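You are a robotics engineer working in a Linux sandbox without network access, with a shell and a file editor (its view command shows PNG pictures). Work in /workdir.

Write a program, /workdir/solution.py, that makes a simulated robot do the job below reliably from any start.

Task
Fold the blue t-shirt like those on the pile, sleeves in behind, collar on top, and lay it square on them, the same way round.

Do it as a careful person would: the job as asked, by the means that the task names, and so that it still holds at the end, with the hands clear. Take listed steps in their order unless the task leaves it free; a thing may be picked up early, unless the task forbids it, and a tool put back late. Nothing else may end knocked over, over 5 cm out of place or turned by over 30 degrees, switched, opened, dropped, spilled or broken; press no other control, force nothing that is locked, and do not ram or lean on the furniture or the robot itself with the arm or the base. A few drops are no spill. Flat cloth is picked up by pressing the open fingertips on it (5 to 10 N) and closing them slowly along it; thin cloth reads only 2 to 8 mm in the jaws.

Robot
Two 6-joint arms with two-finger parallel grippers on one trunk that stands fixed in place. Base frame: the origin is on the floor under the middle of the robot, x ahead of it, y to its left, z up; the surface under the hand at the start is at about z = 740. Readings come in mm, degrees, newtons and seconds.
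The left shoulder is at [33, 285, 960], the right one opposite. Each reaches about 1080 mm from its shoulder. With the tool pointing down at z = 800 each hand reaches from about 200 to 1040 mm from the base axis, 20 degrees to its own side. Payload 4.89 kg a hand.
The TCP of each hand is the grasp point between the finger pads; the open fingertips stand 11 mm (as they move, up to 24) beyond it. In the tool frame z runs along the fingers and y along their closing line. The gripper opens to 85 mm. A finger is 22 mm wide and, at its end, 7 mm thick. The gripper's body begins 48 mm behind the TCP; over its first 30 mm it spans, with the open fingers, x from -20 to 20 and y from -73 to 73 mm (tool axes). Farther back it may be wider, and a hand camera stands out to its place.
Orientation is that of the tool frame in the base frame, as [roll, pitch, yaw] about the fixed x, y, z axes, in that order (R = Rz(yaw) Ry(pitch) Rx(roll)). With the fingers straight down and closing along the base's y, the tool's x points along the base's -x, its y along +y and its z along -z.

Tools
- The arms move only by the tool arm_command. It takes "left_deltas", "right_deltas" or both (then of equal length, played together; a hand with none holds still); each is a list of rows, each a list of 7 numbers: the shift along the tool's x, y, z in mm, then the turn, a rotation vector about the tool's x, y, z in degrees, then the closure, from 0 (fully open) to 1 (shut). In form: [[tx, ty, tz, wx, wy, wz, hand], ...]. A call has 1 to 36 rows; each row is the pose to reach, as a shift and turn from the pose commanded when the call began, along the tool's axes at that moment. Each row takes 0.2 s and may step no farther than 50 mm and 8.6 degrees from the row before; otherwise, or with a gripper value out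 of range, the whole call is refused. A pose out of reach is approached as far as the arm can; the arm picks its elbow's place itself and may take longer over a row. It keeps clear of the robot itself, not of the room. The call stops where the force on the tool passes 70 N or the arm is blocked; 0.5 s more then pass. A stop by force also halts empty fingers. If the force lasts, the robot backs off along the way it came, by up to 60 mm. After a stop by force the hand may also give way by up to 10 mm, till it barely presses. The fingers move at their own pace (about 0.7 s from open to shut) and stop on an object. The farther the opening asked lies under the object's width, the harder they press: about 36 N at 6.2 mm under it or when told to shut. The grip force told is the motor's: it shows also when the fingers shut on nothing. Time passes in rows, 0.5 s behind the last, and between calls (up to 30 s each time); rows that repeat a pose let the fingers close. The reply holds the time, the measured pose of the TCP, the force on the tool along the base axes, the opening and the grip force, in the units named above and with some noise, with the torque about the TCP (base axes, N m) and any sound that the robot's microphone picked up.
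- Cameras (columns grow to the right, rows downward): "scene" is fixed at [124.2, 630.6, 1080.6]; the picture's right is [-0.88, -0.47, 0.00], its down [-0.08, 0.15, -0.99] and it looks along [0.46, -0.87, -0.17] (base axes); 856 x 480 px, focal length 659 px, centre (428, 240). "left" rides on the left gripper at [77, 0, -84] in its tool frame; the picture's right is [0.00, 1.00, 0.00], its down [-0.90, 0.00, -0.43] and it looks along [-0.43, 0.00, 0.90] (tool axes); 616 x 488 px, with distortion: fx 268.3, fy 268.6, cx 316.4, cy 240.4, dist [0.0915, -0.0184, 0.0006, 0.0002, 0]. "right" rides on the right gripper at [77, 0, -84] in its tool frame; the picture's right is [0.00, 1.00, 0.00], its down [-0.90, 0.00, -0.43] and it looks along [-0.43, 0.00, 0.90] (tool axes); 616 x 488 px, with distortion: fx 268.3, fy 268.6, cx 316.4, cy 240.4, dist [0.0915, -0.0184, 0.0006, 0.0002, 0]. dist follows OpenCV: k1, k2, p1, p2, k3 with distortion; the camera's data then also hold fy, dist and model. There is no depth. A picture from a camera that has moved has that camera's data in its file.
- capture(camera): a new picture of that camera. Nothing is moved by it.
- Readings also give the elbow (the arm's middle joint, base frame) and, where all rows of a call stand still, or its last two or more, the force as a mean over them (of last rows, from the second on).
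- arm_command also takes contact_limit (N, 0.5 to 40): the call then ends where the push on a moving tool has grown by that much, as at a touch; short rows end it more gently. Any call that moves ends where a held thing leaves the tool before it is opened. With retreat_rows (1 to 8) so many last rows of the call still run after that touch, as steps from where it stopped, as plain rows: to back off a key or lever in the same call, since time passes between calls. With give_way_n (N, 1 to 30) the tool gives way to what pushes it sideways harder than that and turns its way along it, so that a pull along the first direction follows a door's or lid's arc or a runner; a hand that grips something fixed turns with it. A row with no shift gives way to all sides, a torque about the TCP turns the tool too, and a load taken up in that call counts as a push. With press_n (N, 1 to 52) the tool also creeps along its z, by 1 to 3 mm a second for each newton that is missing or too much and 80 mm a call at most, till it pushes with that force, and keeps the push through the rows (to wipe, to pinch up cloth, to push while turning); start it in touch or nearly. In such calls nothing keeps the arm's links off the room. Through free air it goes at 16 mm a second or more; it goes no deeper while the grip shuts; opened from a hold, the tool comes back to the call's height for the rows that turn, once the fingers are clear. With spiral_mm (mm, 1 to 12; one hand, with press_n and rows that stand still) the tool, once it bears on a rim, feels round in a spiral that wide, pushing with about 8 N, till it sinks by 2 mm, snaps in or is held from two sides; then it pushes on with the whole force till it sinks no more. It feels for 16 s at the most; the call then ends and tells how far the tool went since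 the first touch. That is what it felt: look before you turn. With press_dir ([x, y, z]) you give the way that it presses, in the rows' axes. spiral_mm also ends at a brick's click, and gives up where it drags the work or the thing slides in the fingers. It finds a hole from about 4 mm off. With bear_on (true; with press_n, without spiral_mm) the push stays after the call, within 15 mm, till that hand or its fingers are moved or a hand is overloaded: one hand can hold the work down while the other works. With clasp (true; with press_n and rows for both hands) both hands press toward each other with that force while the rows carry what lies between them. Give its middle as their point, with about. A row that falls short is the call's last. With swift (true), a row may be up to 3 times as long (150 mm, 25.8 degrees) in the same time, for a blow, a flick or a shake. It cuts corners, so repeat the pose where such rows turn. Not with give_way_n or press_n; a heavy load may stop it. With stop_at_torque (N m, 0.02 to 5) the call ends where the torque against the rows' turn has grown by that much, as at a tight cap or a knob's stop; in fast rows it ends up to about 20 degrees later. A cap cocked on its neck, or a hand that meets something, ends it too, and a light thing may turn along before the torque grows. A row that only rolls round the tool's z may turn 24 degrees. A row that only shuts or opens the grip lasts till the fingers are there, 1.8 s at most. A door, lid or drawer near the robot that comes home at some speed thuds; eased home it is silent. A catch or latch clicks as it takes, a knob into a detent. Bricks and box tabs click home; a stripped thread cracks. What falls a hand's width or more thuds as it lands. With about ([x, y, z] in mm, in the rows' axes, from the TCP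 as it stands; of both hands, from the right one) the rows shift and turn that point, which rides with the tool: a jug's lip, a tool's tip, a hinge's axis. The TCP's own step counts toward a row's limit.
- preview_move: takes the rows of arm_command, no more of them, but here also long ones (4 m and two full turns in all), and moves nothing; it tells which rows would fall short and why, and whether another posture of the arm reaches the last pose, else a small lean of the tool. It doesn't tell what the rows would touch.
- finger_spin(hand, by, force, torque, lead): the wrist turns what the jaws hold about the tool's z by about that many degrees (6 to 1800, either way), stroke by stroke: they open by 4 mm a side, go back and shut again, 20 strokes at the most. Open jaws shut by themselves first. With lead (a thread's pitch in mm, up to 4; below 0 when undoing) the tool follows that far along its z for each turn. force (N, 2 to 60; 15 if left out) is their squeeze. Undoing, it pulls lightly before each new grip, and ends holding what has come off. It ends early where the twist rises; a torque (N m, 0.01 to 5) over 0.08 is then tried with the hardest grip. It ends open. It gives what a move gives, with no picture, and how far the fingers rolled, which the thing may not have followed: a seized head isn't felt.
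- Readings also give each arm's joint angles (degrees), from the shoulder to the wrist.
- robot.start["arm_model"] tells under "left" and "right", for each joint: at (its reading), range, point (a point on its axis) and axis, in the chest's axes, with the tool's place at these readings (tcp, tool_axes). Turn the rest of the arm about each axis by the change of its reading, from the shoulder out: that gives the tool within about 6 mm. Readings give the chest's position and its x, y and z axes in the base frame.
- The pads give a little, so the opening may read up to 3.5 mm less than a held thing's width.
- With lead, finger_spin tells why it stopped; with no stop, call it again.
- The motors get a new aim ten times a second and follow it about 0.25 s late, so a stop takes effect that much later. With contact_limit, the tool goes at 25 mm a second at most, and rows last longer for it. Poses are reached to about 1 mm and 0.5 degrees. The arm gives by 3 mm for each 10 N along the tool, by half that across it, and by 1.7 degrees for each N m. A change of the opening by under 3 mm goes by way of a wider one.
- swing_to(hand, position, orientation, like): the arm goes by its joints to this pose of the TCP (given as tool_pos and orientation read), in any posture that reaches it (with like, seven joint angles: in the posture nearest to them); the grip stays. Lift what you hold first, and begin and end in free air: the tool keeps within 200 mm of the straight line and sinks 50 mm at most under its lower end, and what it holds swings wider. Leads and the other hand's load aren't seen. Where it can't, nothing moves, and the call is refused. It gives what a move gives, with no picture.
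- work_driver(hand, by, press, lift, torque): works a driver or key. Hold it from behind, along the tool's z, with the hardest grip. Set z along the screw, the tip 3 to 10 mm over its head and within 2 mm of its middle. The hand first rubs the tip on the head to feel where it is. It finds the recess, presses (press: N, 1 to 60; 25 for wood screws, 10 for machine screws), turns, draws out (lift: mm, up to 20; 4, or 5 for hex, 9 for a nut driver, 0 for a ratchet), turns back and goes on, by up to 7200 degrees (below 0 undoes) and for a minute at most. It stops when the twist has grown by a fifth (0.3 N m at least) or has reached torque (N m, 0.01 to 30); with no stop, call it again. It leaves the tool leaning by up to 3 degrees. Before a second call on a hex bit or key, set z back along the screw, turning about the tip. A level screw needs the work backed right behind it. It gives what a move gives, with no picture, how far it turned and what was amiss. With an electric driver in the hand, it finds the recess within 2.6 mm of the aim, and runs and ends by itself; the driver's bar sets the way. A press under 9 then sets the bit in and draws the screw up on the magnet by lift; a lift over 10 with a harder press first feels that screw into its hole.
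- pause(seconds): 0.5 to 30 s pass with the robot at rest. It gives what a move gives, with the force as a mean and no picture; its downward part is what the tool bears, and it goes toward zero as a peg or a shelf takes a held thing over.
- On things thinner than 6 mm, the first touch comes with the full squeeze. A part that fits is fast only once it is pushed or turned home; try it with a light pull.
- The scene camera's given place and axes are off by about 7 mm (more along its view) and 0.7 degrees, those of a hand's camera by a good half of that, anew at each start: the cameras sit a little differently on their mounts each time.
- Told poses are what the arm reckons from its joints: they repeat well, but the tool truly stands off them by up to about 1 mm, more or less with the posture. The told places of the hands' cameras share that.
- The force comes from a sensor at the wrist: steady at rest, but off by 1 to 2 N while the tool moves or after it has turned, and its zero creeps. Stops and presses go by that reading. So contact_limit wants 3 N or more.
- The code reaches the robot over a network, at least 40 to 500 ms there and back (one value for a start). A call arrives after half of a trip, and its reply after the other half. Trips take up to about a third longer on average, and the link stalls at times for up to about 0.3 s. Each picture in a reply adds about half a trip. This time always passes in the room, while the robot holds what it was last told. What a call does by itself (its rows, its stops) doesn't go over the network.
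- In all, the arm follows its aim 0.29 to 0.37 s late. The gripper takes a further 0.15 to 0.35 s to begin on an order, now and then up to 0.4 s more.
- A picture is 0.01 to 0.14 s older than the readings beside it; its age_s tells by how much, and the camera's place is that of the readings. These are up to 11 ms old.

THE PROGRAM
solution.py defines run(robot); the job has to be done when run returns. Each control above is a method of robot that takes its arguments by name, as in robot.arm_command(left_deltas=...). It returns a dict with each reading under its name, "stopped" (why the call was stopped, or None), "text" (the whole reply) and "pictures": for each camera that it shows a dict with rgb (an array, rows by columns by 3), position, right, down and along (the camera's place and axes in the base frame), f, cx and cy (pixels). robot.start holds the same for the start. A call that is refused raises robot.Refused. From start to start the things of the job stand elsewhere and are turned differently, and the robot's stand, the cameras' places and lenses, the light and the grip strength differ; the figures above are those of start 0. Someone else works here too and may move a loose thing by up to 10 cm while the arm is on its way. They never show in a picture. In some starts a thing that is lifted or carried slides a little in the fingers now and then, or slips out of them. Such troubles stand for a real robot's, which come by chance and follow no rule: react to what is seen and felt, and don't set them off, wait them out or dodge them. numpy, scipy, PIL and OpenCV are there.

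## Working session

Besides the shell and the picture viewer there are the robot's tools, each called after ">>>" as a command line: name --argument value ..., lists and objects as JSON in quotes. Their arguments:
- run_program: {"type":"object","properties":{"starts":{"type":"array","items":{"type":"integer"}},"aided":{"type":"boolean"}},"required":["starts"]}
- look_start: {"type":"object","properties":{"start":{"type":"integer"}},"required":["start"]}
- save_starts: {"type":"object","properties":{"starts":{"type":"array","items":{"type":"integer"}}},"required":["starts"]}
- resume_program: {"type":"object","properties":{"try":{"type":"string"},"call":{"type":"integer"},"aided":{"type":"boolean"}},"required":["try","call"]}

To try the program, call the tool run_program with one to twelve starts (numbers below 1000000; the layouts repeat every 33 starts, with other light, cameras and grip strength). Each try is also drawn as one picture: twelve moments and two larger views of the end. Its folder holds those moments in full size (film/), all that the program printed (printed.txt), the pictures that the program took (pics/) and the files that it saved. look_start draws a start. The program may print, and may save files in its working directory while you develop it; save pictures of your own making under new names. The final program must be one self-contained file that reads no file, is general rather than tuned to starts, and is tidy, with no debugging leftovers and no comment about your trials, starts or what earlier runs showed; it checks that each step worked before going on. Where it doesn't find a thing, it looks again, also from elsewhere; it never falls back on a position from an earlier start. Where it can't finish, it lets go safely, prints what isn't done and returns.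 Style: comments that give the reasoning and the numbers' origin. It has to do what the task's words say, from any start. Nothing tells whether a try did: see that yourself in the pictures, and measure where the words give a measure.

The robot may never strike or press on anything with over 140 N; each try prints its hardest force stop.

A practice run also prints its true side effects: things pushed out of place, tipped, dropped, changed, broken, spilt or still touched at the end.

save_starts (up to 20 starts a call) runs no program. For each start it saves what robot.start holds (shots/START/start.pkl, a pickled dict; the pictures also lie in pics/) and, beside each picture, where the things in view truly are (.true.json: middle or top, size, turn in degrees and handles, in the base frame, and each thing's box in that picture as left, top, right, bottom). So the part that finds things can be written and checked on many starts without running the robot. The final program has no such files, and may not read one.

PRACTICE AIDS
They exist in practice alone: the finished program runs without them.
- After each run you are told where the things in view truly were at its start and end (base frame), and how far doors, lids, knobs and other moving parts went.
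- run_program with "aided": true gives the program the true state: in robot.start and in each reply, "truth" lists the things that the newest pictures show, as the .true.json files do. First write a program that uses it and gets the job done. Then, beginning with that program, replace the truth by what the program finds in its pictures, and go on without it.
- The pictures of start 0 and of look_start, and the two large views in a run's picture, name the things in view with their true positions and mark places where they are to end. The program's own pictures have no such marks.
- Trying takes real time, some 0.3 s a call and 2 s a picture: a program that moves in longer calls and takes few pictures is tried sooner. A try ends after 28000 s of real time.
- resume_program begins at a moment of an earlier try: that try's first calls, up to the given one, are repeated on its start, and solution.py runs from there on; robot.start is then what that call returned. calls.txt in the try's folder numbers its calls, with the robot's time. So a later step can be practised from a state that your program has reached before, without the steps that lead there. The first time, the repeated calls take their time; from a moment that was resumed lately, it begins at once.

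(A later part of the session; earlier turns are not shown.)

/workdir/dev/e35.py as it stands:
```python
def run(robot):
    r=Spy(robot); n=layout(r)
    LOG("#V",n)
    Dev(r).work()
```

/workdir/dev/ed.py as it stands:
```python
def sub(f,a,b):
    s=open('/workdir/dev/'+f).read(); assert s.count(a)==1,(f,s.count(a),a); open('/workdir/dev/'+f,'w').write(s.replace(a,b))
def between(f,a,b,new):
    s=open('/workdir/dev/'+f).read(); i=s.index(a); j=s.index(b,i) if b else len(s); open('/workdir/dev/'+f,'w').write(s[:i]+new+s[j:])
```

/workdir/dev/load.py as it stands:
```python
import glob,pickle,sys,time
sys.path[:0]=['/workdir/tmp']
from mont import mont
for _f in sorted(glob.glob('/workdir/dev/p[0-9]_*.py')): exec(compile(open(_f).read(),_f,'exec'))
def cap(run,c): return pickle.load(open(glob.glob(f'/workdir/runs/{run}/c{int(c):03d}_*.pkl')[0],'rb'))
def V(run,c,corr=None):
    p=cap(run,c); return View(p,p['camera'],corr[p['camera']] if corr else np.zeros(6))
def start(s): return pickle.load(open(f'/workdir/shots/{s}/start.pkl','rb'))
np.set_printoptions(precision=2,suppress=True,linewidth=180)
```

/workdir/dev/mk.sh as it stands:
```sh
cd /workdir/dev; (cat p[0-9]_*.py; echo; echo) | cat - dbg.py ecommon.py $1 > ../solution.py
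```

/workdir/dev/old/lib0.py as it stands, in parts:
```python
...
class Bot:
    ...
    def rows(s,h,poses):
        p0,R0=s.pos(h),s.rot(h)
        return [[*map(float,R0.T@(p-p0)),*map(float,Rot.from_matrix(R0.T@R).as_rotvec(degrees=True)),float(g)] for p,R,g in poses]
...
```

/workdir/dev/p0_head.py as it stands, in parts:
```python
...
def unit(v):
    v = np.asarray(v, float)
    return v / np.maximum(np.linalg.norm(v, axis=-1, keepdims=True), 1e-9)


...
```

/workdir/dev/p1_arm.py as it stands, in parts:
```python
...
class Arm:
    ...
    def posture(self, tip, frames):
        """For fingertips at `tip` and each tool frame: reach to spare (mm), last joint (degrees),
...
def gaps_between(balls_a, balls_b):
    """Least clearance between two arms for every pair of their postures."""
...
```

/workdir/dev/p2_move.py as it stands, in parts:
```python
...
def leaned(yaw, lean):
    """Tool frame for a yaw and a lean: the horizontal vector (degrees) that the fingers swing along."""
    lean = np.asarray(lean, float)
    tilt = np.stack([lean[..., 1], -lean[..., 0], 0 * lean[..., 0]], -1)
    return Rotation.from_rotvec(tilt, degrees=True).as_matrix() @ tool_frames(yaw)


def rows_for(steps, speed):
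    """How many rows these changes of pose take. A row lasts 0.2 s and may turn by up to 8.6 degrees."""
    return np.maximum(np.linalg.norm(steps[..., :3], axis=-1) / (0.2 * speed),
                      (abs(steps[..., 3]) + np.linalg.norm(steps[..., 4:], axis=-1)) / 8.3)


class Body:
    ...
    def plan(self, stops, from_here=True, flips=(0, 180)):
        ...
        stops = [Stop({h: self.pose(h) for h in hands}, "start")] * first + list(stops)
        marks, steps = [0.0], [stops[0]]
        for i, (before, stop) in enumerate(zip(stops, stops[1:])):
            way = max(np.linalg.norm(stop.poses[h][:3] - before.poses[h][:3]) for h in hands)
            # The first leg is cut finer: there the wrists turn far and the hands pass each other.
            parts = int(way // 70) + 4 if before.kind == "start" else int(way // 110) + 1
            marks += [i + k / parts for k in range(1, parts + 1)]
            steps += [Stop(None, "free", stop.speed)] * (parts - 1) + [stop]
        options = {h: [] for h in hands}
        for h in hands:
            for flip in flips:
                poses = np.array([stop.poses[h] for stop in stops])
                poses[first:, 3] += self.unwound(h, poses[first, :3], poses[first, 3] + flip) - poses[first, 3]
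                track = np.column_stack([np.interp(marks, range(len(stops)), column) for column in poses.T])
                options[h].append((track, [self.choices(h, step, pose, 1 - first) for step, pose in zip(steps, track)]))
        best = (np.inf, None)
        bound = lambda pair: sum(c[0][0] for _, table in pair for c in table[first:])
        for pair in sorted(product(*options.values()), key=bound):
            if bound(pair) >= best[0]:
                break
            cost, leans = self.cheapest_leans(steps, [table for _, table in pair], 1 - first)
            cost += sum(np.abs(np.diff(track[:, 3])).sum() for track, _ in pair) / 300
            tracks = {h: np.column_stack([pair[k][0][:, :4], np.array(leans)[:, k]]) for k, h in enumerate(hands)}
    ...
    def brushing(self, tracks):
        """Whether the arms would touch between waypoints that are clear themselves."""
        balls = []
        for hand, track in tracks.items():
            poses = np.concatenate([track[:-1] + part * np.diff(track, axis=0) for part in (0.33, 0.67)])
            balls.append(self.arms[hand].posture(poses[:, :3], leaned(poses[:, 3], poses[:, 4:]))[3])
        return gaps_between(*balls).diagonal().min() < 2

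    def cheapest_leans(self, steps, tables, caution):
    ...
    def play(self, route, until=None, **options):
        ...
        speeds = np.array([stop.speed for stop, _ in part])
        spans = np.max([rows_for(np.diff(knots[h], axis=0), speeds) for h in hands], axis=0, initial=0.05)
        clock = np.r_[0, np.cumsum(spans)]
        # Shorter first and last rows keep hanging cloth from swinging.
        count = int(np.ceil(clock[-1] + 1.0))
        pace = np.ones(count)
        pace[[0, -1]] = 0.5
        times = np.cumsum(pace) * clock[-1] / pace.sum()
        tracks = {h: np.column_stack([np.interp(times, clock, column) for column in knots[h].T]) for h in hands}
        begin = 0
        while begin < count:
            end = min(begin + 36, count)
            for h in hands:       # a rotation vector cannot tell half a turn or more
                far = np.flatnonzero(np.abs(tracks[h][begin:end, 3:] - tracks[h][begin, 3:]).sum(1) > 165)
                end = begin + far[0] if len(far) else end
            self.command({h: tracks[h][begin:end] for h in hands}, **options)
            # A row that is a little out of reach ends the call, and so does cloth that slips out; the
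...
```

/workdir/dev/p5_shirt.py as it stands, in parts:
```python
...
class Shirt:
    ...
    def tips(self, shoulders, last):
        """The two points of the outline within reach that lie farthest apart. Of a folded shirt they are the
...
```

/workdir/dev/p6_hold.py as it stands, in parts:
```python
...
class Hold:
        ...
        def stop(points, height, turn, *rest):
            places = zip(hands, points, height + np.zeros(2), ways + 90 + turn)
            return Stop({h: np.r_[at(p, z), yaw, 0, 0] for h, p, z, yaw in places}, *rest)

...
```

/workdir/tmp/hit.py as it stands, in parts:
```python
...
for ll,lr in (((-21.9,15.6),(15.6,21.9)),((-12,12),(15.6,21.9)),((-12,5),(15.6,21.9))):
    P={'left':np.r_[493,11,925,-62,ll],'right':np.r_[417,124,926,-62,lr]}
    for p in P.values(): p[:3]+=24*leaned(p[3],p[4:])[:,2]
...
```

```bash
cd /workdir/dev; cat > /tmp/e.py <<'EOF'
from ed import sub
sub('p2_move.py','''def rows_for(steps, speed):''','''def between(times, clock, rows):
    """Rows that belong to the times of `clock`, interpolated at other times."""
    return np.column_stack([np.interp(times, clock, column) for column in rows.T])


def sidestep(marks, stops, hands):
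    """How far the first hand leaves its straight way at each mark, and the second one oppositely:
    hands that pass each other keep 130 mm apart, or their open fingers would interlock."""
    lines = np.array([np.subtract(*(stop.poses[h][:3] for h in hands)) for stop in stops])
    wanted = np.interp(marks, range(len(stops)), np.minimum(np.linalg.norm(lines, axis=1), 130))
    lines = between(marks, range(len(stops)), lines)
    return unit(lines) * np.maximum(wanted - np.linalg.norm(lines, axis=1), 0)[:, None] / 2


def rows_for(steps, speed):''')
sub('p2_move.py','''        options = {h: [] for h in hands}
        for h in hands:
''','''        options, aside = {h: [] for h in hands}, sidestep(marks, stops, hands)
        for h, sign in zip(hands, (1, -1)):
''')
sub('p2_move.py','''                track = np.column_stack([np.interp(marks, range(len(stops)), column) for column in poses.T])
''','''                track = between(marks, range(len(stops)), poses)
                track[:, :3] += sign * aside
''')
sub('p2_move.py','''{h: np.column_stack([np.interp(times, clock, column) for column in knots[h].T]) for h in hands}''','''{h: between(times, clock, knots[h]) for h in hands}''')
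sub('p2_move.py','''        balls = []
        for hand, track in tracks.items():
            poses = np.concatenate([track[:-1] + part * np.diff(track, axis=0) for part in (0.33, 0.67)])
            balls.append(self.arms[hand].posture(poses[:, :3], leaned(poses[:, 3], poses[:, 4:]))[3])
        return gaps_between(*balls).diagonal().min() < 2
''','''        tips, balls = [], []
        for hand, track in tracks.items():
            poses = np.concatenate([track[:-1] + part * np.diff(track, axis=0) for part in (0.33, 0.67)])
            tips.append(poses[:, :3])
            balls.append(self.arms[hand].posture(poses[:, :3], leaned(poses[:, 3], poses[:, 4:]))[3])
        return gaps_between(*balls).diagonal().min() < 2 or cdist(*tips).diagonal().min() < 65
''')
EOF
PYTHONPATH=. python3 /tmp/e.py; grep -n "between(" p*.py | grep -v gaps_between; sh mk.sh e35.py; cd ../tmp; sed -i 's/np.r_\[493,/np.r_[493.,/; s/np.r_\[417,/np.r_[417.,/' hit.py; python3 hit.py | cut -c1-150 | head -40; cat dryall.sh; cat dry.py
```

```text
p2_move.py:38:def between(times, clock, rows):
p2_move.py:48:    lines = between(marks, range(len(stops)), lines)
p2_move.py:133:                track = between(marks, range(len(stops)), poses)
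p2_move.py:216:        tracks = {h: between(times, clock, knots[h]) for h in hands}
[572.23 134.32] 29.198067915542424
{'left': array([484.16,  17.3 , 903.59, -62.  , -21.9 ,  15.6 ]), 'right': array([423.3 , 132.84, 904.59, -62.  ,  15.6 ,  21.9 ])}
no
1 [490.  20. 909. -60. -22.  15.] [428. 134. 911. -60.  16.  20.] 33 [ 9 10]
2 [502.  25. 921. -55. -23.  13.] [436. 137. 922. -55.  18.  17.] 35 [ 9 10]
3 [516.  32. 934. -51. -24.  11.] [444. 140. 936. -51.  19.  15.] 37 [ 9 10]
4 [534.  41. 949. -45. -25.   9.] [452. 141. 951. -45.  17.  17.] 37 [ 9 10]
5 [550.  57. 960. -41. -24.   5.] [454. 134. 962. -41.  14.  16.] 34 [ 9 10]
6 [565.  75. 968. -38. -21.   1.] [454. 121. 971. -38.  11.  13.] 37 [ 9 10]
7 [580.  94. 977. -35. -17.  -2.] [454. 109. 980. -35.   7.  11.] 50 [ 9 10]
8 [573. 126. 988. -30. -16.  -4.] [480.  85. 991. -30.   6.  10.] 38 [3 2]
9 [ 560.  161. 1001.  -26.  -16.   -6.] [ 514.   58. 1003.  -26.    5.   11.] 29 [3 2]
10 [ 556.  179. 1016.  -20.  -15.   -7.] [ 544.   51. 1017.  -20.    4.   11.] 41 [3 2]
11 [ 560.  186. 1034.  -14.  -15.   -9.] [ 569.   56. 1034.  -14.    3.   12.] 42 [3 2]
12 [ 570.  191. 1051.   -8.  -13.  -10.] [ 588.   63. 1051.   -8.    2.   12.] 42 [3 2]
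13 [ 581.  202. 1068.   -2.  -12.  -12.] [ 606.   64. 1068.   -2.    0.   12.] 53 [3 2]
14 [ 591.  215. 1084.    4.  -11.  -13.] [ 623.   62. 1084.    4.   -2.   12.] 70 [3 2]
15 [ 597.  226. 1093.    8.   -9.  -14.] [ 634.   58. 1093.    8.   -6.   12.] 88 [3 2]
16 [ 603.  236. 1103.   11.   -7.  -16.] [ 645.   54. 1103.   11.  -11.   12.] 106 [3 2]
17 [ 606.  242. 1108.   13.   -6.  -16.] [ 650.   53. 1108.   13.  -13.   12.] 115 [3 2]
{'left': array([488.05,  15.95, 902.05, -62.  , -12.  ,  12.  ]), 'right': array([423.3 , 132.84, 904.59, -62.  ,  15.6 ,  21.9 ])}
no
1 [493.  18. 907. -60. -14.  12.] [427. 134. 909. -60.  16.  21.] 17 [ 9 10]
2 [502.  23. 916. -57. -19.  12.] [433. 136. 919. -57.  18.  18.] 26 [ 9 10]
3 [511.  28. 925. -53. -23.  12.] [440. 138. 928. -53.  19.  15.] 36 [ 9 10]
4 [526.  36. 938. -48. -25.  10.] [447. 139. 942. -48.  18.  16.] 38 [ 9 10]
5 [543.  45. 952. -43. -26.   8.] [455. 140. 957. -43.  16.  17.] 39 [ 9 10]
6 [557.  62. 960. -40. -23.   4.] [455. 129. 966. -40.  13.  15.] 35 [ 9 10]
7 [571.  79. 968. -37. -20.   0.] [455. 118. 975. -37.  10.  12.] 39 [ 9 10]
8 [585.  97. 976. -34. -17.  -3.] [456. 107. 985. -34.   7.  10.] 50 [ 9 10]
9 [573. 133. 989. -29. -16.  -5.] [488.  79. 996. -29.   6.  10.] 31 [3 2]
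10 [ 561.  169. 1002.  -25.  -16.   -6.] [ 520.   51. 1006.  -25.    5.   11.] 39 [3 2]
11 [ 560.  180. 1019.  -19.  -15.   -7.] [ 548.   52. 1022.  -19.    4.   11.] 41 [3 2]
12 [ 564.  187. 1036.  -13.  -14.   -9.] [ 572.   57. 1037.  -13.    3.   12.] 42 [3 2]
13 [ 573.  192. 1053.   -7.  -13.  -10.] [ 591.   63. 1054.   -7.    1.   12.] 42 [3 2]
14 [ 583.  204. 1070.   -1.  -12.  -12.] [ 608.   64. 1070.   -1.    0.   12.] 55 [3 2]
15 [ 592.  216. 1084.    5.  -11.  -13.] [ 624.   62. 1085.    5.   -2.   12.] 72 [3 2]
16 [ 598.  226. 1094.    8.   -9.  -14.] [ 634.   58. 1094.    8.   -6.   12.] 89 [3 2]
17 [ 603.  236. 1103.   11.   -7.  -16.] [ 645.   54. 1103.   11.  -11.   12.] 106 [3 2]
18 [ 606.  242. 1108.   13.   -6.  -16.] [ 650.   53. 1108.   13.  -13.   12.] 115 [3 2]
cd /workdir/tmp; export OMP_NUM_THREADS=1 OPENBLAS_NUM_THREADS=1; echo ${@:-$(ls maps | sed 's/.pkl//' | sort -n)} | xargs -n1 -P2 sh -c 'python3 dry2.py $0 2>&1 | awk "/!!/{if(n++<3)print;next}{print}" | tail -4'
import sys; sys.path[:0]=['/workdir','/workdir/dev']
import solution,fake,numpy as np,os
if os.path.exists('log.txt'): os.remove('log.txt')
f=fake.Fake(int(sys.argv[1]) if sys.argv[1:] else 0,vars(solution)); solution.run(f)
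print(''.join(l[:400] for l in open('log.txt') if l.startswith('plan')))
```

```bash
cd /workdir/tmp; cat dry2.py; timeout 560 sh -c 'SEED=1 sh dryall.sh 0 1 2 3 4 5 6 7 8 9 10 11 12 13 14 15 16 17 18 19 20 21 22 23' | cut -c1-260
```

```text
"""dry2.py layouts...: plan the whole job with made-up outlines"""
import sys,os; sys.path[:0]=['/workdir','/workdir/dev']
import solution as S,fake,numpy as np,pickle,time,traceback
from solution import *
def clip(o,lo,hi): return resample(np.clip(o,lo,hi),4)
d='/workdir/runs/022_start0/'; import glob
_s=pickle.load(open(sorted(glob.glob(d+'s[0-9]*.pk'))[1],'rb')); _p=np.array(pickle.load(open(sorted(glob.glob(d+'h*.pk'))[0],'rb'))['pts'][1][1])[:,:2]; _a=bearing(_p[0]-_p[1])+90; O1=Axes(_p.mean(0),_s['collar']+wrap(_a-_s['collar'],180)).local(_s['outline'])
os.makedirs(f'/tmp/dry{os.getpid()}'); os.chdir(f'/tmp/dry{os.getpid()}')
for n in map(int,sys.argv[1:]):
    if os.path.exists('log.txt'): os.remove('log.txt')
    rng=np.random.default_rng([n,int(os.environ.get('SEED',0))]); M=pickle.load(open(f'/workdir/tmp/maps/{n}.pkl','rb')); W={'o':M['heap'],'stage':0}
    def survey(s):
        s.map=Patch(M['c'],800,4.); s.top=M['top']; p=Folded.__new__(Folded); vars(p).update(M['pile']); p.axes=Axes(*p.axes); s.note_pile(p); s.shirt_near=W['o'].mean(0)
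    def release(s,hold,*a,**k):
        PD(s,hold,*a,**k); mid=np.mean([s.body.tip(h)[:2] for h in HANDS],0); names=[f.name for f in traceback.extract_stack()]; names+=['lay_by_side']*('hang_and_lay' in names and s.slack==45)
        if 'lay_by_side' in names:
            sh=Shirt(W['o'],False); W['up']=W.get('up',False)!=(np.sign(sh.axes.local(W['down'])[0])!=np.sign(s.spot.local(mid)[0]))
        if 'open_out' in names:
            W['o']=Axes(mid-25*hold.forward,bearing(hold.forward)).world(O1)
        elif 'lay_by_hem' in names or 'lay_by_side' in names: e=rng.normal(size=3)*[8,9,4]*('SEED' in os.environ); W['a']=Axes(Axes(s.spot.world(e[:2]+[0,216]),s.spot.collar+e[2]).world((0,-216)),s.spot.collar+e[2]); W['l']=resample(PATTERN,4); W['o']=W['a'].world(W['l'])
        elif 'hang_and_lay' in names: sd=np.sign(W['a'].local(mid)[0]); W['a']=Axes(W['a'].world((sd*20,6)),W['a'].collar); W['o']=W['a'].world(W['l'])
        elif 'turn_over' in names:
            f=W['a'].local(W['a'].origin+hold.forward)
            e=fold_line(W['l'][:,1],184); z=0*e; W['l']=clip(W['l'],np.c_[-e if f[0]>.7 else z-999,z-9],np.c_[e if f[0]<-.7 else z+999,z+(222 if f[1]<-.7 else 999)]); W['o']=W['a'].world(W['l'])
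    if 'PD' not in globals(): PD=Job.release; TK=Job.take
    def take(s,hold): TK(s,hold); W['down']=np.mean([s.body.tip(h)[:2] for h in HANDS],0)
    Job.take=take
    Job.survey=survey; Job.release=release; Job.pictures=lambda s:[0]
    def see(s,near,d=560,h=4):
        if not s.view(near,d): print('  !! no view')
        return W['o'],W.get('up',False)
    Job.see_shirt=see; Job.see_pile=lambda s:s.pile; Job.check_unmoved=lambda *a:None
    Shirt.wrinkles=lambda s,v:9.; Dev.faults=lambda s:[]
    if 'DN' not in globals(): DN=Job.slide
    def dn(s,sh,place,pts): W['o']=place.world(sh.axes.local(W['o'])); W['a']=Axes(place.world(sh.axes.local(W['a'].origin)),W['a'].collar+place.collar-sh.axes.collar); LOG('#hold draw @%d'%place.collar); return DN(s,sh,place,pts)
    Job.slide=dn
    t=time.time()
    try: S.run(fake.Fake(n,vars(S)))
    except Exception as e: print('  EXC',traceback.format_exc()[-400:] if not isinstance(e,Setback) else e)
    L=open('log.txt').read().split('\n')
    print(n,'%.0fs'%(time.time()-t),*[l[6:] for l in L if l.startswith('#spot')],*[l.split()[2] for l in L if l.startswith('#hold')],[w for l in L for w in l.split() if w.startswith('t=')][-1])
    os.environ.get('REL') and print('   ',*[l[14:] for l in L if l.startswith('#rel fold_side')])
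    [print('   ',l[:230]) for l in [l for l in L if l.startswith('#why')][:2]]
os.system(f'rm -rf /tmp/dry{os.getpid()}')
1 9s [716, -319] 290.0 cpu 1.1 2.4 4.5 1.1 2.2 @230 1.0 5.0 7.0 t=163.4
0 10s [687, -271] 280.0 cpu 1.2 1.6 4.1 1.2 1.3 @220 0.9 4.9 8.6 t=159.6
3 11s [686, -245] 280.0 cpu 0.9 1.9 2.4 1.2 1.3 @220 0.9 3.9 10.2 t=162.0
4 14s [736, -374] 290.0 cpu 0.9 3.9 5.7 1.1 1.4 @220 1.0 6.8 5.7 t=162.8
5 12s [779, -489] 290.0 cpu 0.9 9.1 3.4 1.2 3.8 @200 1.3 4.9 5.1 t=162.4
6 23s [710, -488] 280.0 cpu 1.0 5.4 16.0 1.3 1.2 @220 1.1 6.2 9.3 t=167.0
7 39s [632, -226] 230.0 cpu 3.4 4.6 19.3 1.3 @229 0.5 6.7 @190 3.3 24.4 6.9 t=174.4
2 105s [732, -109] 120.0 cpu 41.2 15.8 29.0 20.9 8.8 @125 1.8 18.3 @50 36.9 19.3 64.7 t=228.4
8 20s [569, 83] 100.0 cpu 1.2 0.8 5.9 1.4 1.1 @170 1.3 3.2 4.7 t=161.0
9 19s [719, -352] 260.0 cpu 1.9 4.6 9.0 1.3 @263 0.5 1.2 @230 1.3 9.8 9.5 t=182.8
11 13s [708, -275] 290.0 cpu 1.4 2.1 4.1 1.1 4.7 @200 1.2 3.8 8.3 t=162.6
12 15s [530, 102] 100.0 cpu 1.1 1.1 5.0 1.3 1.1 @160 1.1 3.4 6.1 t=159.0
13 14s [722, -421] 290.0 cpu 1.4 3.6 5.9 1.1 1.1 @220 1.0 7.2 8.0 t=163.2
14 22s [795, -523] 290.0 cpu 1.9 11.9 17.6 1.1 4.8 @220 1.2 5.7 8.6 t=168.0
15 44s [767, -160] 250.0 cpu 19.0 17.6 43.0 1.6 @251 0.4 3.2 40.2 58.6 t=181.6
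16 14s [569, 126] 100.0 cpu 1.1 0.9 6.2 1.1 1.1 @170 1.3 3.2 6.1 t=160.6
Setback: a side did not fold in straight.
Setback: the hem did not fold up to the pile's size.
17 25s [775, -436] 290.0 cpu 1.0 16.0 8.2 1.2 4.6 1.2 4.1 @210 1.2 4.9 7.1 2.5 1.1 6.3 @210 1.2 4.9 5.3 t=357.6
Setback: the cloth is out of reach.
10 163s [805, -219] 250.0 cpu 35.9 12.3 79.8 2.4 @258 0.5 25.5 @250 1.7 29.0 21.6 23.6 3.9 @245 0.6 35.2 50.0 8.0 t=352.8
18 21s [658, -307] 260.0 cpu 1.0 2.4 2.4 1.3 1.9 @210 0.9 3.7 7.5 t=163.0
19 12s [550, 86] 90.0 cpu 0.9 0.9 4.2 1.5 1.2 @160 1.1 3.4 5.3 t=157.6
20 16s [558, 129] 90.0 cpu 1.6 1.0 4.1 1.4 1.2 @160 1.2 3.3 6.7 t=160.6
21 27s [661, -453] 270.0 cpu 1.0 3.4 10.4 1.2 1.3 @220 1.0 5.7 6.3 t=168.4
23 28s [701, -401] 270.0 cpu 1.2 4.9 5.9 1.3 4.1 @230 0.9 5.9 7.9 t=164.2
22 99s [612, 104] 230.0 cpu 6.6 33.0 8.2 29.0 5.3 @160 10.8 20.9 64.9 t=174.0
```

```bash
cd /workdir/dev; cp p2_move.py /tmp/p2new.py; cp old42/p2_move.py p2_move.py; sh mk.sh e35.py; cd ../tmp; timeout 200 sh -c 'SEED=1 sh dryall.sh 17' | cut -c1-260; cd ../dev; cp /tmp/p2new.py p2_move.py; sh mk.sh e35.py; cd ../tmp; timeout 250 sh -c 'SEED=2 sh dryall.sh 17 24 25 26 27 28 30 31 32' | cut -c1-260
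```

```text
Setback: a side did not fold in straight.
Setback: the hem did not fold up to the pile's size.
17 24s [775, -436] 290.0 cpu 1.1 16.0 8.2 1.2 4.6 1.2 4.1 @210 1.2 4.9 7.1 2.5 1.1 6.3 @210 1.2 4.9 5.4 t=357.6
24 26s [756, -478] 290.0 cpu 0.9 6.0 16.9 2.2 1.2 @200 1.3 6.9 4.9 t=166.2
Setback: a side did not fold in straight.
Setback: the hem did not fold up to the pile's size.
17 29s [775, -436] 290.0 cpu 1.1 16.0 8.2 1.2 6.7 11.5 2.5 1.2 4.8 @210 1.2 4.9 7.1 2.5 1.2 4.7 @210 1.2 4.9 5.3 t=405.0
26 13s [515, 79] 100.0 cpu 0.8 6.1 4.3 1.3 1.1 @160 1.1 3.4 5.3 t=159.2
27 16s [723, -414] 290.0 cpu 1.2 3.4 5.4 1.1 1.1 @220 1.0 3.8 8.4 t=160.8
25 37s [547, 32] 90.0 cpu 1.1 1.3 4.7 1.3 1.5 @160 1.3 6.7 5.0 t=159.6
28 20s [734, -418] 290.0 cpu 1.3 4.4 7.2 1.1 1.2 @220 1.0 6.8 6.0 t=163.2
30 22s [660, -415] 270.0 cpu 1.7 5.1 4.4 1.2 1.2 @220 0.9 7.1 5.5 t=166.4
32 29s [677, -351] 260.0 cpu 1.3 2.6 7.1 1.3 4.0 @230 0.7 5.7 9.7 t=167.6
31 65s [894, -324] 280.0 cpu 31.0 12.4 66.3 1.6 @277 0.6 9.7 14.0 65.3 t=170.2
```

```bash
cd /workdir/dev; cat p5_shirt.py
```

```text
# Half the outline of such a shirt lying flat, (u, v) in mm as measured from above: back of the
# neck, collar point, shoulder, the cuff's two corners, armpit, hem corner.
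HALF_PATTERN = np.array([(0, 10), (25, 8), (46, 0), (58, 13), (100, 30), (150, 50),
                         (205, 77), (252, 115), (199, 193), (157, 182), (157, 432)], float)
PATTERN = resample(np.vstack([HALF_PATTERN, HALF_PATTERN[:0:-1] * [-1, 1]]), 8.0)
CUFF, ARMPIT, HEM = HALF_PATTERN[[7, 9, 10]]
CORNERS = np.array([CUFF, HEM])


def align(model, outline, axes, mutual=False, scale=15.0):
    """Shift and turn `axes` until the `model` points (in these axes) lie on the outline; points
    more than about `scale` off count little. Gives the axes and the mean distance left."""
    on_outline, on_model = cKDTree(outline), cKDTree(model)
    for _ in range(25):
        a, b = model, outline[on_outline.query(axes.world(model))[1]]
        if mutual:
            a, b = np.vstack([a, model[on_model.query(axes.local(outline))[1]]]), np.vstack([b, outline])
        gaps = np.linalg.norm(axes.world(a) - b, axis=1)
        weights = 1 / (1 + (gaps / scale) ** 2)
        from_middle, to_middle = np.average(a, 0, weights), np.average(b, 0, weights)
        a, b = axes.world(a) - axes.world(from_middle), b - to_middle
        collar = axes.collar + np.degrees(np.arctan2(weights @ cross(a, b), weights @ (a * b).sum(1)))
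        axes = Axes(Axes(to_middle, collar).world(-from_middle), collar)
    return axes, np.minimum(gaps, 50).mean()


class Shirt:
    """The loose shirt as it is seen from above."""

    def __init__(self, outline, face_up, axes=None):
        self.outline, self.face_up, self.axes = outline, face_up, axes
        self.middle = (outline.min(0) + outline.max(0)) / 2
        self.spread = area_of(outline) / area_of(PATTERN)
        if axes is None:
            guesses = [centred(PATTERN, outline.mean(0), collar) for collar in range(0, 360, 15)]
            fits = [align(PATTERN, outline[::2], guess, True) for guess in guesses]
            self.axes, misfit = min(fits, key=lambda fit: fit[1] + 0.1 * self.stray_notches(fit[0]))
            if misfit < 10:     # nearly flat: the body alone gives the axes, wherever the sleeves lie
                self.axes = align(PATTERN[abs(PATTERN[:, 0]) <= HEM[0]], outline, self.axes, scale=6.0)[0]

    def stray_notches(self, axes):
        """How far the outline's notches lie from the armpits: this tells a side from the hem."""
        before, after = np.roll(self.outline, 8, 0), np.roll(self.outline, -8, 0)
        depth = np.maximum(cross(unit(after - before), self.outline - before), 0.01)
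        off = np.linalg.norm(abs(axes.local(self.outline)) - ARMPIT, axis=1)
        return np.average(np.minimum(off, 200), weights=depth ** 3)

    def local(self):
        return self.axes.local(self.outline)

    def extreme(self, direction, v_range=(-np.inf, np.inf)):
        """The outline's farthest point in a direction, in the shirt's axes."""
        points = self.local()
        outside = abs(points[:, 1] - np.clip(points[:, 1], *v_range))
        return points[np.argmax(points @ direction - 10 * outside)]

    def edge(self, start, direction):
        """Where the ray from `start` last leaves the outline, in the shirt's axes."""
        start, direction = np.array(start, float), np.array(direction, float)
        points = self.local() - start
        along, off = points @ direction, abs(cross(points, direction))
        return start + direction * along[off < off.min() + 3].max()

    def corners(self, side):
        """The cuff's upper corner and the hem's corner on one side, in the shirt's axes."""
        return np.array([self.extreme((side, -0.15), (20, 230)), self.extreme((side, 1))])

    def side_length(self, side):
        """From cuff to hem corner: 330 mm on a flat shirt."""
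        return np.linalg.norm(np.diff(self.corners(side), axis=0))

    def disorder(self, side):
        """How far the two corners of a side lie from where a flat shirt has them, in sum."""
        return np.linalg.norm(abs(self.corners(side)) - CORNERS, axis=1).sum()

    def flaw(self):
        """How far the outline strays from the flat shirt's, at worst. The cuffs are folded away and count half."""
        return max((cKDTree(other).query(points)[0] / (1 + (abs(points[:, 0]) > HEM[0] + 20))).max()
                   for points, other in permutations((PATTERN, self.local())))

    def wrinkles(self, views):
        """How much the body's shading varies over 10 to 30 mm, per mille; the knit alone gives about 9."""
        patch = Patch(self.middle, 300, 2.0)
        body = (abs(self.axes.local(patch.xy) - (0, 230)) < (130, 160)).all(-1)
        total, count = 0.0, 0
        for view in views:
            image, seen = view.from_above(patch, 4.0)
            red, seen = np.log(image[..., 0] + 12.0), cv2.erode(seen.astype("u1"), disc(8))
            shading = cv2.GaussianBlur(red, (0, 0), 2) - cv2.GaussianBlur(red, (0, 0), 6)
            total, count = total + seen * shading, count + seen
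        return 1000 * (total / np.maximum(count, 1))[body].std()

    def tips(self, shoulders, last):
        """The two points of the outline within reach that lie farthest apart. Of a folded shirt they are the
        ends of its nearer long side: a hold across the diagonal would pin the flaps of both sides. The `last`
        hold taken again would change nothing, so then its older tip gives way to what hung lowest, which is
        a corner of the shirt. The newer tip comes first."""
        beyond = np.maximum(cKDTree(shoulders).query(self.outline)[0] - 1020, 0)
        middle, sides, angle = cv2.minAreaRect(self.outline.astype("f4"))
        across = heading(angle + 90 * (sides[0] > sides[1]))
        off_side = np.maximum((self.outline - middle) @ across * np.sign(across @ middle) + min(sides) / 3, 0)
        amiss = beyond + off_side * (area_of(self.outline) > 0.8 * np.prod(sides))
        apart = cdist(self.outline, self.outline)
        pair = np.array(np.unravel_index((apart - 10 * (amiss[:, None] + amiss)).argmax(), apart.shape))
        if last is None:
            return self.outline[pair]
        moved = cdist(self.outline[pair], last)
        if moved.min(1).max() > 80:
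            return self.outline[pair[np.argsort(-moved.min(1))]]
        kept = pair[moved[:, 0].argmin()]
        lowest = np.argmax(apart[pair].sum(0) - 10 * (beyond + np.maximum(170 - apart[kept], 0)))
        return self.outline[[lowest, kept]]

    def outward(self, tip):
        """The direction in which a corner of the outline points."""
        nearby = self.outline[np.linalg.norm(self.outline - tip, axis=1) < 45]
        return bearing(tip - nearby.mean(0) + 5 * unit(tip - self.middle))
```

```bash
cd /workdir/dev; mkdir -p old44; cp p[0-9]_*.py old44/; cat p[0-9]_*.py > ../solution.py; cd ..; awk 'length>120' solution.py; python3 -c "import solution"; python3 -m pyflakes solution.py 2>&1 | head; wc solution.py
```

```text
python3.13: No module named pyflakes
 1653 11482 89744 solution.py
```

>>> run_program --starts '[705,706,707,708,709,710,711,712,713,714,715,716]'

```text
start 705: the program ran to its end; ended at 287 s after 131 calls; force stops 0; side effects: none; picture: runs/044_start705/film.png
truly, at the start (base frame, mm): blue t-shirt middle [484.0, -65.0, 766.0], its own corners (two of the hem, then the upper outer ends) [[503.0, -63.0, 741.0], [449.0, -25.0, 741.0], [414.0, -1.0, 745.0], [575.0, -105.0, 741.0]], the middle of its top edge [437.0, 40.0, 741.0], 24% lying open; folded blue t-shirt middle [454.0, 258.0, 792.0], turned -90.0 degrees; folded blue t-shirt middle [460.0, 251.0, 771.0], turned -89.0 degrees; folded blue t-shirt middle [463.0, 255.0, 750.0], turned -92.0 degrees; touch-up case middle [685.0, -495.0, 755.0], turned -90.0 degrees
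truly, at the end (base frame, mm): blue t-shirt middle [438.0, 256.0, 815.0], its own corners (two of the hem, then the upper outer ends) [[514.0, 282.0, 807.0], [504.0, 216.0, 807.0], [492.0, 270.0, 820.0], [481.0, 217.0, 814.0]], the middle of its top edge [570.0, 264.0, 803.0], 30% lying open; folded blue t-shirt middle [454.0, 258.0, 792.0], turned -90.0 degrees; folded blue t-shirt middle [460.0, 251.0, 771.0], turned -89.0 degrees; folded blue t-shirt middle [463.0, 255.0, 750.0], turned -92.0 degrees; touch-up case middle [685.0, -495.0, 755.0], turned -90.0 degrees
The shirt lies folded on the pile.

start 706: the program ran to its end; ended at 306 s after 134 calls; force stops 0; side effects: none; picture: runs/044_start706/film.png
truly, at the start (base frame, mm): blue t-shirt middle [385.0, -196.0, 766.0], its own corners (two of the hem, then the upper outer ends) [[402.0, -204.0, 741.0], [376.0, -143.0, 741.0], [359.0, -105.0, 745.0], [441.0, -277.0, 741.0]], the middle of its top edge [399.0, -82.0, 741.0], 24% lying open; folded blue t-shirt middle [393.0, 146.0, 792.0], turned -89.0 degrees; folded blue t-shirt middle [399.0, 141.0, 771.0], turned -88.0 degrees; folded blue t-shirt middle [403.0, 145.0, 750.0], turned -90.0 degrees; touch-up case middle [635.0, -595.0, 755.0], turned -90.0 degrees; shoe brush middle [525.0, -745.0, 757.0], turned 2.0 degrees
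truly, at the end (base frame, mm): blue t-shirt middle [382.0, 144.0, 815.0], its own corners (two of the hem, then the upper outer ends) [[448.0, 180.0, 810.0], [457.0, 114.0, 812.0], [439.0, 174.0, 813.0], [426.0, 115.0, 820.0]], the middle of its top edge [509.0, 156.0, 802.0], 30% lying open; folded blue t-shirt middle [393.0, 146.0, 792.0], turned -89.0 degrees; folded blue t-shirt middle [399.0, 141.0, 771.0], turned -88.0 degrees; folded blue t-shirt middle [403.0, 145.0, 750.0], turned -90.0 degrees; touch-up case middle [635.0, -595.0, 755.0], turned -90.0 degrees; shoe brush middle [525.0, -745.0, 757.0], turned 2.0 degrees
The shirt lies folded on the pile.

start 707: the program ran to its end; ended at 435 s after 196 calls; force stops 0; side effects: none; picture: runs/044_start707/film.png
truly, at the start (base frame, mm): blue t-shirt middle [394.0, -306.0, 766.0], its own corners (two of the hem, then the upper outer ends) [[411.0, -313.0, 741.0], [379.0, -255.0, 741.0], [358.0, -218.0, 745.0], [457.0, -382.0, 741.0]], the middle of its top edge [397.0, -192.0, 741.0], 24% lying open; folded blue t-shirt middle [411.0, -1.0, 792.0], turned -98.0 degrees; folded blue t-shirt middle [413.0, -13.0, 771.0], turned -96.0 degrees; touch-up case middle [635.0, -745.0, 755.0], turned -90.0 degrees; folded blue t-shirt middle [419.0, -9.0, 750.0], turned -99.0 degrees; shoe brush middle [525.0, -895.0, 757.0], turned 2.0 degrees; cream jar middle [635.0, -902.0, 758.0], turned -90.0 degrees
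truly, at the end (base frame, mm): blue t-shirt middle [396.0, 0.0, 817.0], its own corners (two of the hem, then the upper outer ends) [[468.0, 75.0, 804.0], [464.0, -61.0, 811.0], [442.0, 32.0, 809.0], [415.0, -41.0, 830.0]], the middle of its top edge [518.0, -8.0, 804.0], 28% lying open; folded blue t-shirt middle [411.0, -1.0, 792.0], turned -98.0 degrees; folded blue t-shirt middle [413.0, -13.0, 771.0], turned -96.0 degrees; folded blue t-shirt middle [419.0, -9.0, 750.0], turned -99.0 degrees; touch-up case middle [635.0, -745.0, 755.0], turned -90.0 degrees; shoe brush middle [525.0, -895.0, 757.0], turned 2.0 degrees; cream jar middle [635.0, -902.0, 758.0], turned -90.0 degrees
The shirt lies folded on the pile.

start 708: the program ran to its end; ended at 373 s after 148 calls; force stops 0; side effects: none; picture: runs/044_start708/film.png
truly, at the start (base frame, mm): blue t-shirt middle [742.0, 133.0, 766.0], its own corners (two of the hem, then the upper outer ends) [[761.0, 130.0, 741.0], [717.0, 179.0, 741.0], [688.0, 210.0, 745.0], [821.0, 73.0, 741.0]], the middle of its top edge [719.0, 245.0, 741.0], 24% lying open; folded blue t-shirt middle [752.0, 432.0, 792.0], turned -103.0 degrees
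truly, at the end (base frame, mm): blue t-shirt middle [734.0, 436.0, 818.0], its own corners (two of the hem, then the upper outer ends) [[796.0, 457.0, 812.0], [794.0, 396.0, 807.0], [791.0, 454.0, 816.0], [770.0, 393.0, 825.0]], the middle of its top edge [859.0, 405.0, 804.0], 29% lying open; folded blue t-shirt middle [752.0, 432.0, 792.0], turned -103.0 degrees; folded blue t-shirt middle [753.0, 419.0, 771.0], turned -102.0 degrees
The shirt lies folded on the pile.

start 709: the program ran to its end; ended at 284 s after 129 calls; force stops 0; side effects: none; picture: runs/044_start709/film.png
truly, at the start (base frame, mm): blue t-shirt middle [494.0, -41.0, 766.0], its own corners (two of the hem, then the upper outer ends) [[512.0, -47.0, 741.0], [475.0, 8.0, 741.0], [450.0, 43.0, 745.0], [565.0, -110.0, 741.0]], the middle of its top edge [486.0, 73.0, 741.0], 24% lying open; folded blue t-shirt middle [569.0, 276.0, 792.0], turned -96.0 degrees; folded blue t-shirt middle [572.0, 265.0, 771.0], turned -95.0 degrees; folded blue t-shirt middle [578.0, 268.0, 750.0], turned -98.0 degrees; touch-up case middle [735.0, -445.0, 755.0], turned -90.0 degrees; shoe brush middle [625.0, -595.0, 757.0], turned 2.0 degrees; cream jar middle [735.0, -602.0, 758.0], turned -90.0 degrees
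truly, at the end (base frame, mm): blue t-shirt middle [558.0, 275.0, 815.0], its own corners (two of the hem, then the upper outer ends) [[645.0, 315.0, 806.0], [631.0, 223.0, 806.0], [605.0, 271.0, 819.0], [583.0, 236.0, 809.0]], the middle of its top edge [686.0, 279.0, 802.0], 30% lying open; folded blue t-shirt middle [569.0, 276.0, 792.0], turned -96.0 degrees; folded blue t-shirt middle [572.0, 265.0, 771.0], turned -95.0 degrees; folded blue t-shirt middle [578.0, 268.0, 750.0], turned -98.0 degrees; touch-up case middle [735.0, -445.0, 755.0], turned -90.0 degrees; shoe brush middle [625.0, -595.0, 757.0], turned 2.0 degrees; cream jar middle [735.0, -602.0, 758.0], turned -90.0 degrees
The shirt lies folded on the pile.

start 710: the program ran to its end; ended at 422 s after 167 calls; force stops 0; side effects: none; picture: runs/044_start710/film.png
truly, at the start (base frame, mm): blue t-shirt middle [529.0, -119.0, 766.0], its own corners (two of the hem, then the upper outer ends) [[547.0, -124.0, 741.0], [510.0, -68.0, 741.0], [487.0, -34.0, 745.0], [599.0, -189.0, 741.0]], the middle of its top edge [523.0, -4.0, 741.0], 24% lying open; folded blue t-shirt middle [460.0, 124.0, 792.0], turned -94.0 degrees; folded blue t-shirt middle [463.0, 115.0, 771.0], turned -93.0 degrees; folded blue t-shirt middle [469.0, 118.0, 750.0], turned -95.0 degrees; touch-up case middle [735.0, -595.0, 755.0], turned -90.0 degrees
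truly, at the end (base frame, mm): blue t-shirt middle [440.0, 125.0, 816.0], its own corners (two of the hem, then the upper outer ends) [[519.0, 179.0, 810.0], [481.0, 88.0, 809.0], [493.0, 144.0, 808.0], [481.0, 98.0, 813.0]], the middle of its top edge [577.0, 129.0, 803.0], 31% lying open; folded blue t-shirt middle [460.0, 124.0, 792.0], turned -94.0 degrees; folded blue t-shirt middle [463.0, 115.0, 771.0], turned -93.0 degrees; folded blue t-shirt middle [469.0, 118.0, 750.0], turned -95.0 degrees; touch-up case middle [735.0, -595.0, 755.0], turned -90.0 degrees
The shirt lies folded on the pile.

start 711: the program ran to its end; ended at 312 s after 128 calls; force stops 0; side effects: none; picture: runs/044_start711/film.png
truly, at the start (base frame, mm): blue t-shirt middle [567.0, -40.0, 766.0], its own corners (two of the hem, then the upper outer ends) [[582.0, -53.0, 741.0], [570.0, 13.0, 741.0], [561.0, 54.0, 745.0], [604.0, -132.0, 741.0]], the middle of its top edge [606.0, 68.0, 741.0], 24% lying open; touch-up case middle [785.0, -445.0, 755.0], turned -90.0 degrees; folded blue t-shirt middle [599.0, 293.0, 792.0], turned -86.0 degrees; folded blue t-shirt middle [605.0, 290.0, 771.0], turned -85.0 degrees; shoe brush middle [675.0, -595.0, 757.0], turned 2.0 degrees; cream jar middle [785.0, -602.0, 758.0], turned -90.0 degrees
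truly, at the end (base frame, mm): blue t-shirt middle [579.0, 293.0, 817.0], its own corners (two of the hem, then the upper outer ends) [[630.0, 374.0, 807.0], [645.0, 246.0, 815.0], [632.0, 340.0, 809.0], [629.0, 255.0, 824.0]], the middle of its top edge [708.0, 298.0, 804.0], 30% lying open; touch-up case middle [785.0, -445.0, 755.0], turned -90.0 degrees; folded blue t-shirt middle [598.0, 293.0, 792.0], turned -86.0 degrees; folded blue t-shirt middle [605.0, 290.0, 771.0], turned -85.0 degrees; shoe brush middle [675.0, -595.0, 757.0], turned 2.0 degrees; cream jar middle [785.0, -602.0, 758.0], turned -90.0 degrees
The shirt lies folded on the pile.

start 712: the program ran to its end; ended at 453 s after 189 calls; force stops 0; side effects: none; picture: runs/044_start712/film.png
truly, at the start (base frame, mm): blue t-shirt middle [486.0, -29.0, 766.0], its own corners (two of the hem, then the upper outer ends) [[505.0, -32.0, 741.0], [460.0, 17.0, 741.0], [431.0, 48.0, 745.0], [566.0, -88.0, 741.0]], the middle of its top edge [462.0, 83.0, 741.0], 24% lying open; folded blue t-shirt middle [497.0, 243.0, 792.0], turned -100.0 degrees; folded blue t-shirt middle [499.0, 229.0, 771.0], turned -99.0 degrees; touch-up case middle [685.0, -495.0, 755.0], turned -90.0 degrees
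truly, at the end (base frame, mm): blue t-shirt middle [482.0, 242.0, 816.0], its own corners (two of the hem, then the upper outer ends) [[561.0, 266.0, 811.0], [537.0, 205.0, 816.0], [532.0, 282.0, 824.0], [521.0, 196.0, 812.0]], the middle of its top edge [609.0, 215.0, 803.0], 30% lying open; folded blue t-shirt middle [497.0, 243.0, 792.0], turned -100.0 degrees; folded blue t-shirt middle [499.0, 229.0, 771.0], turned -99.0 degrees; folded blue t-shirt middle [505.0, 234.0, 750.0], turned -101.0 degrees; touch-up case middle [685.0, -495.0, 755.0], turned -90.0 degrees; shoe brush middle [575.0, -645.0, 757.0], turned 2.0 degrees
The shirt lies folded on the pile.

start 713: the program ran to its end; ended at 624 s after 314 calls; force stops 0; side effects: none; picture: runs/044_start713/film.png
truly, at the start (base frame, mm): blue t-shirt middle [429.0, -45.0, 766.0], its own corners (two of the hem, then the upper outer ends) [[444.0, -56.0, 741.0], [427.0, 8.0, 741.0], [415.0, 48.0, 745.0], [472.0, -134.0, 741.0]], the middle of its top edge [459.0, 65.0, 741.0], 24% lying open; folded blue t-shirt middle [534.0, 283.0, 792.0], turned -87.0 degrees; folded blue t-shirt middle [541.0, 280.0, 771.0], turned -85.0 degrees; folded blue t-shirt middle [546.0, 284.0, 750.0], turned -88.0 degrees; touch-up case middle [685.0, -445.0, 755.0], turned -90.0 degrees
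truly, at the end (base frame, mm): blue t-shirt middle [517.0, 280.0, 815.0], its own corners (two of the hem, then the upper outer ends) [[582.0, 333.0, 804.0], [589.0, 253.0, 815.0], [564.0, 321.0, 817.0], [553.0, 241.0, 812.0]], the middle of its top edge [645.0, 279.0, 804.0], 31% lying open; folded blue t-shirt middle [534.0, 283.0, 792.0], turned -87.0 degrees; folded blue t-shirt middle [540.0, 280.0, 771.0], turned -85.0 degrees; folded blue t-shirt middle [546.0, 284.0, 750.0], turned -88.0 degrees; touch-up case middle [685.0, -445.0, 755.0], turned -90.0 degrees
Setback: a side did not fold in straight.
The shirt lies folded on the pile.

start 714: the program ran to its end; ended at 364 s after 156 calls; force stops 0; side effects: none; picture: runs/044_start714/film.png
truly, at the start (base frame, mm): blue t-shirt middle [587.0, -160.0, 766.0], its own corners (two of the hem, then the upper outer ends) [[606.0, -163.0, 741.0], [561.0, -114.0, 741.0], [532.0, -83.0, 745.0], [667.0, -219.0, 741.0]], the middle of its top edge [563.0, -48.0, 741.0], 24% lying open; folded blue t-shirt middle [546.0, 131.0, 792.0], turned -93.0 degrees; folded blue t-shirt middle [550.0, 122.0, 771.0], turned -92.0 degrees; folded blue t-shirt middle [555.0, 126.0, 750.0], turned -95.0 degrees; touch-up case middle [785.0, -595.0, 755.0], turned -90.0 degrees; shoe brush middle [675.0, -745.0, 757.0], turned 2.0 degrees
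truly, at the end (base frame, mm): blue t-shirt middle [534.0, 130.0, 817.0], its own corners (two of the hem, then the upper outer ends) [[594.0, 154.0, 809.0], [591.0, 63.0, 807.0], [579.0, 176.0, 817.0], [576.0, 106.0, 817.0]], the middle of its top edge [663.0, 120.0, 803.0], 29% lying open; folded blue t-shirt middle [546.0, 131.0, 792.0], turned -93.0 degrees; folded blue t-shirt middle [550.0, 122.0, 771.0], turned -92.0 degrees; folded blue t-shirt middle [555.0, 126.0, 750.0], turned -95.0 degrees; touch-up case middle [785.0, -595.0, 755.0], turned -90.0 degrees; shoe brush middle [675.0, -745.0, 757.0], turned 2.0 degrees
The shirt lies folded on the pile.

start 715: the program ran to its end; ended at 581 s after 237 calls; force stops 0; side effects: none; picture: runs/044_start715/film.png
truly, at the start (base frame, mm): blue t-shirt middle [629.0, 281.0, 766.0], its own corners (two of the hem, then the upper outer ends) [[647.0, 285.0, 741.0], [590.0, 318.0, 741.0], [553.0, 339.0, 745.0], [722.0, 249.0, 741.0]], the middle of its top edge [572.0, 381.0, 741.0], 24% lying open; folded blue t-shirt middle [479.0, 528.0, 792.0], turned -56.0 degrees; folded blue t-shirt middle [491.0, 519.0, 771.0], turned -54.0 degrees; folded blue t-shirt middle [491.0, 528.0, 750.0], turned -57.0 degrees
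truly, at the end (base frame, mm): blue t-shirt middle [467.0, 523.0, 816.0], its own corners (two of the hem, then the upper outer ends) [[497.0, 600.0, 808.0], [547.0, 528.0, 821.0], [498.0, 583.0, 812.0], [501.0, 551.0, 817.0]], the middle of its top edge [565.0, 600.0, 804.0], 30% lying open; folded blue t-shirt middle [479.0, 528.0, 792.0], turned -56.0 degrees; folded blue t-shirt middle [491.0, 519.0, 771.0], turned -54.0 degrees; folded blue t-shirt middle [491.0, 528.0, 750.0], turned -57.0 degrees
Setback: a side did not fold in straight.
The shirt lies folded on the pile.

start 716: the program ran to its end; ended at 427 s after 184 calls; force stops 0; side effects: none; picture: runs/044_start716/film.png
truly, at the start (base frame, mm): blue t-shirt middle [602.0, -131.0, 766.0], its own corners (two of the hem, then the upper outer ends) [[619.0, -139.0, 741.0], [592.0, -78.0, 741.0], [575.0, -40.0, 745.0], [659.0, -212.0, 741.0]], the middle of its top edge [615.0, -17.0, 741.0], 24% lying open; folded blue t-shirt middle [565.0, 200.0, 792.0], turned -95.0 degrees; folded blue t-shirt middle [568.0, 190.0, 771.0], turned -94.0 degrees; touch-up case middle [835.0, -545.0, 755.0], turned -90.0 degrees; shoe brush middle [725.0, -695.0, 757.0], turned 2.0 degrees; sole rubber middle [695.0, -770.0, 756.0], turned -94.0 degrees; cream jar middle [835.0, -702.0, 758.0], turned -90.0 degrees
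truly, at the end (base frame, mm): blue t-shirt middle [544.0, 197.0, 818.0], its own corners (two of the hem, then the upper outer ends) [[608.0, 254.0, 805.0], [596.0, 118.0, 804.0], [606.0, 225.0, 810.0], [568.0, 158.0, 827.0]], the middle of its top edge [679.0, 196.0, 804.0], 30% lying open; folded blue t-shirt middle [565.0, 200.0, 792.0], turned -95.0 degrees; folded blue t-shirt middle [573.0, 193.0, 750.0], turned -97.0 degrees; touch-up case middle [835.0, -545.0, 755.0], turned -90.0 degrees; shoe brush middle [725.0, -695.0, 757.0], turned 2.0 degrees; sole rubber middle [695.0, -770.0, 756.0], turned -94.0 degrees; cream jar middle [835.0, -702.0, 758.0], turned -90.0 degrees
Setback: a side did not fold in straight.
The shirt lies folded on the pile.
```

```bash
cd /workdir/tmp; rm -f a.png; python3 fin.py a.png 300 6 0,1 044_start{705..716}; cat fin.py
```

```text
705 size [194. 234.] edges off [ 1.  4. -3.  8.] ang 0.4 h 88
706 size [194. 228.] edges off [ 4.  2. -3.  3.] ang 2.1 h 88
707 size [188. 229.] edges off [ 3. -2. -6.  6.] ang 3.3 h 94
708 size [180. 224.] edges off [  0.  -9. -10.   7.] ang 1.6 h 94
709 size [191. 226.] edges off [ 2.  0. -5.  3.] ang 1.5 h 91
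710 size [196. 244.] edges off [ 7.  3.  4. 11.] ang 3.3 h 88
711 size [191. 237.] edges off [ 0.  2. -9. 17.] ang 0.1 h 91
712 size [186. 226.] edges off [-3.  0. -7.  5.] ang -0.9 h 91
713 size [195. 237.] edges off [ 0.  6. -3. 10.] ang -0.7 h 85
714 size [180. 228.] edges off [-3. -3. -5.  3.] ang 2.2 h 94
715 size [191. 225.] edges off [ 6. -2. -8.  7.] ang 2.7 h 91
716 size [174. 231.] edges off [-11.  -4. -10.  12.] ang -0.6 h 97
"""fin.py out px cols picks run_startN[:k]...: last views of tidy runs, from above, with the true pile (k: pictures to skip at the end)"""
exec(open('/workdir/dev/load.py').read())
import json,os
def pics(r): return [f for f in sorted(glob.glob(f'/workdir/runs/{r}/pics/*.png')) if 'scene' not in f and '/000_' not in f]
def P(f,corr=None):
    cam=f.split('_')[-1][:-4]; return View(dict(json.load(open(f[:-3]+'json')),rgb=cv2.imread(f)[...,::-1].copy()),cam,corr[cam] if corr else np.zeros(6))
def true_pile(n): return max([t for f in glob.glob(f'/workdir/shots/{n%33}/pics/*.true.json') for t in json.load(open(f))['things'] if t['name'].startswith('folded')],key=lambda t:t['centre'][2])
def cal(r):
    f=f'/workdir/tmp/corr_{r}.pk'
    if not os.path.exists(f): pickle.dump(calibrate([P(g) for g in pics(r)[:12]],np.array(true_pile(int(r.split('start')[1]))['centre'][:2])-(0,150)),open(f,'wb'))
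    return pickle.load(open(f,'rb'))
if __name__=='__main__':
  px,cols=int(sys.argv[2]),int(sys.argv[3]); picks=sys.argv[4].split(',')
  class Q:
    def __init__(s,A,half): t=np.linspace(-half,half,px); s.half=half; s.xy=A.world(np.stack(np.meshgrid(-t,t),-1))
    def px(s,uv): return np.rint((np.array(uv)*[-1,1]/s.half+1)/2*(px-1)).astype('i4')
  ims=[];L=[]
  for r in sys.argv[5:]:
    r,_,k0=r.partition(':'); n=int(r.split('start')[1]); t=true_pile(n); F=pics(r); F=F[:len(F)-int(k0 or 0)]; corr=cal(r); A=Axes(t['centre'][:2],t['yaw']+90); q=Q(A,170)
    vs=[P(f,corr) for f in F[-4:]]; f=Folded(vs,A.origin); u,v=A.local(f.outline).T
    print(n,'size',f.size.round(),'edges off',(np.array([np.percentile(u,95),-np.percentile(u,5),-v.min(),v.max()])-[94.5,94.5,114.5,114.5]).round(),'ang %.1f'%wrap(f.axes.collar-A.collar),'h',f.height)
    for k in picks:
        im=vs[int(k)].from_above(q,75)[0].copy(); g=np.percentile(im[...,2],90); im=(np.clip(im/g,0,1.05)**1.6*228).astype('u1')
        for g,col in((0,(255,0,0)),(15,(255,255,0))): cv2.polylines(im,[q.px(np.array([(1,1),(1,-1),(-1,-1),(-1,1)])*[94.5+g,114.5+g])],True,col,1)
        ims.append(im[...,::-1].copy()); L.append(str(n) if k==picks[0] else '')
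  cv2.imwrite(sys.argv[1],mont(ims,cols,1,L))
```

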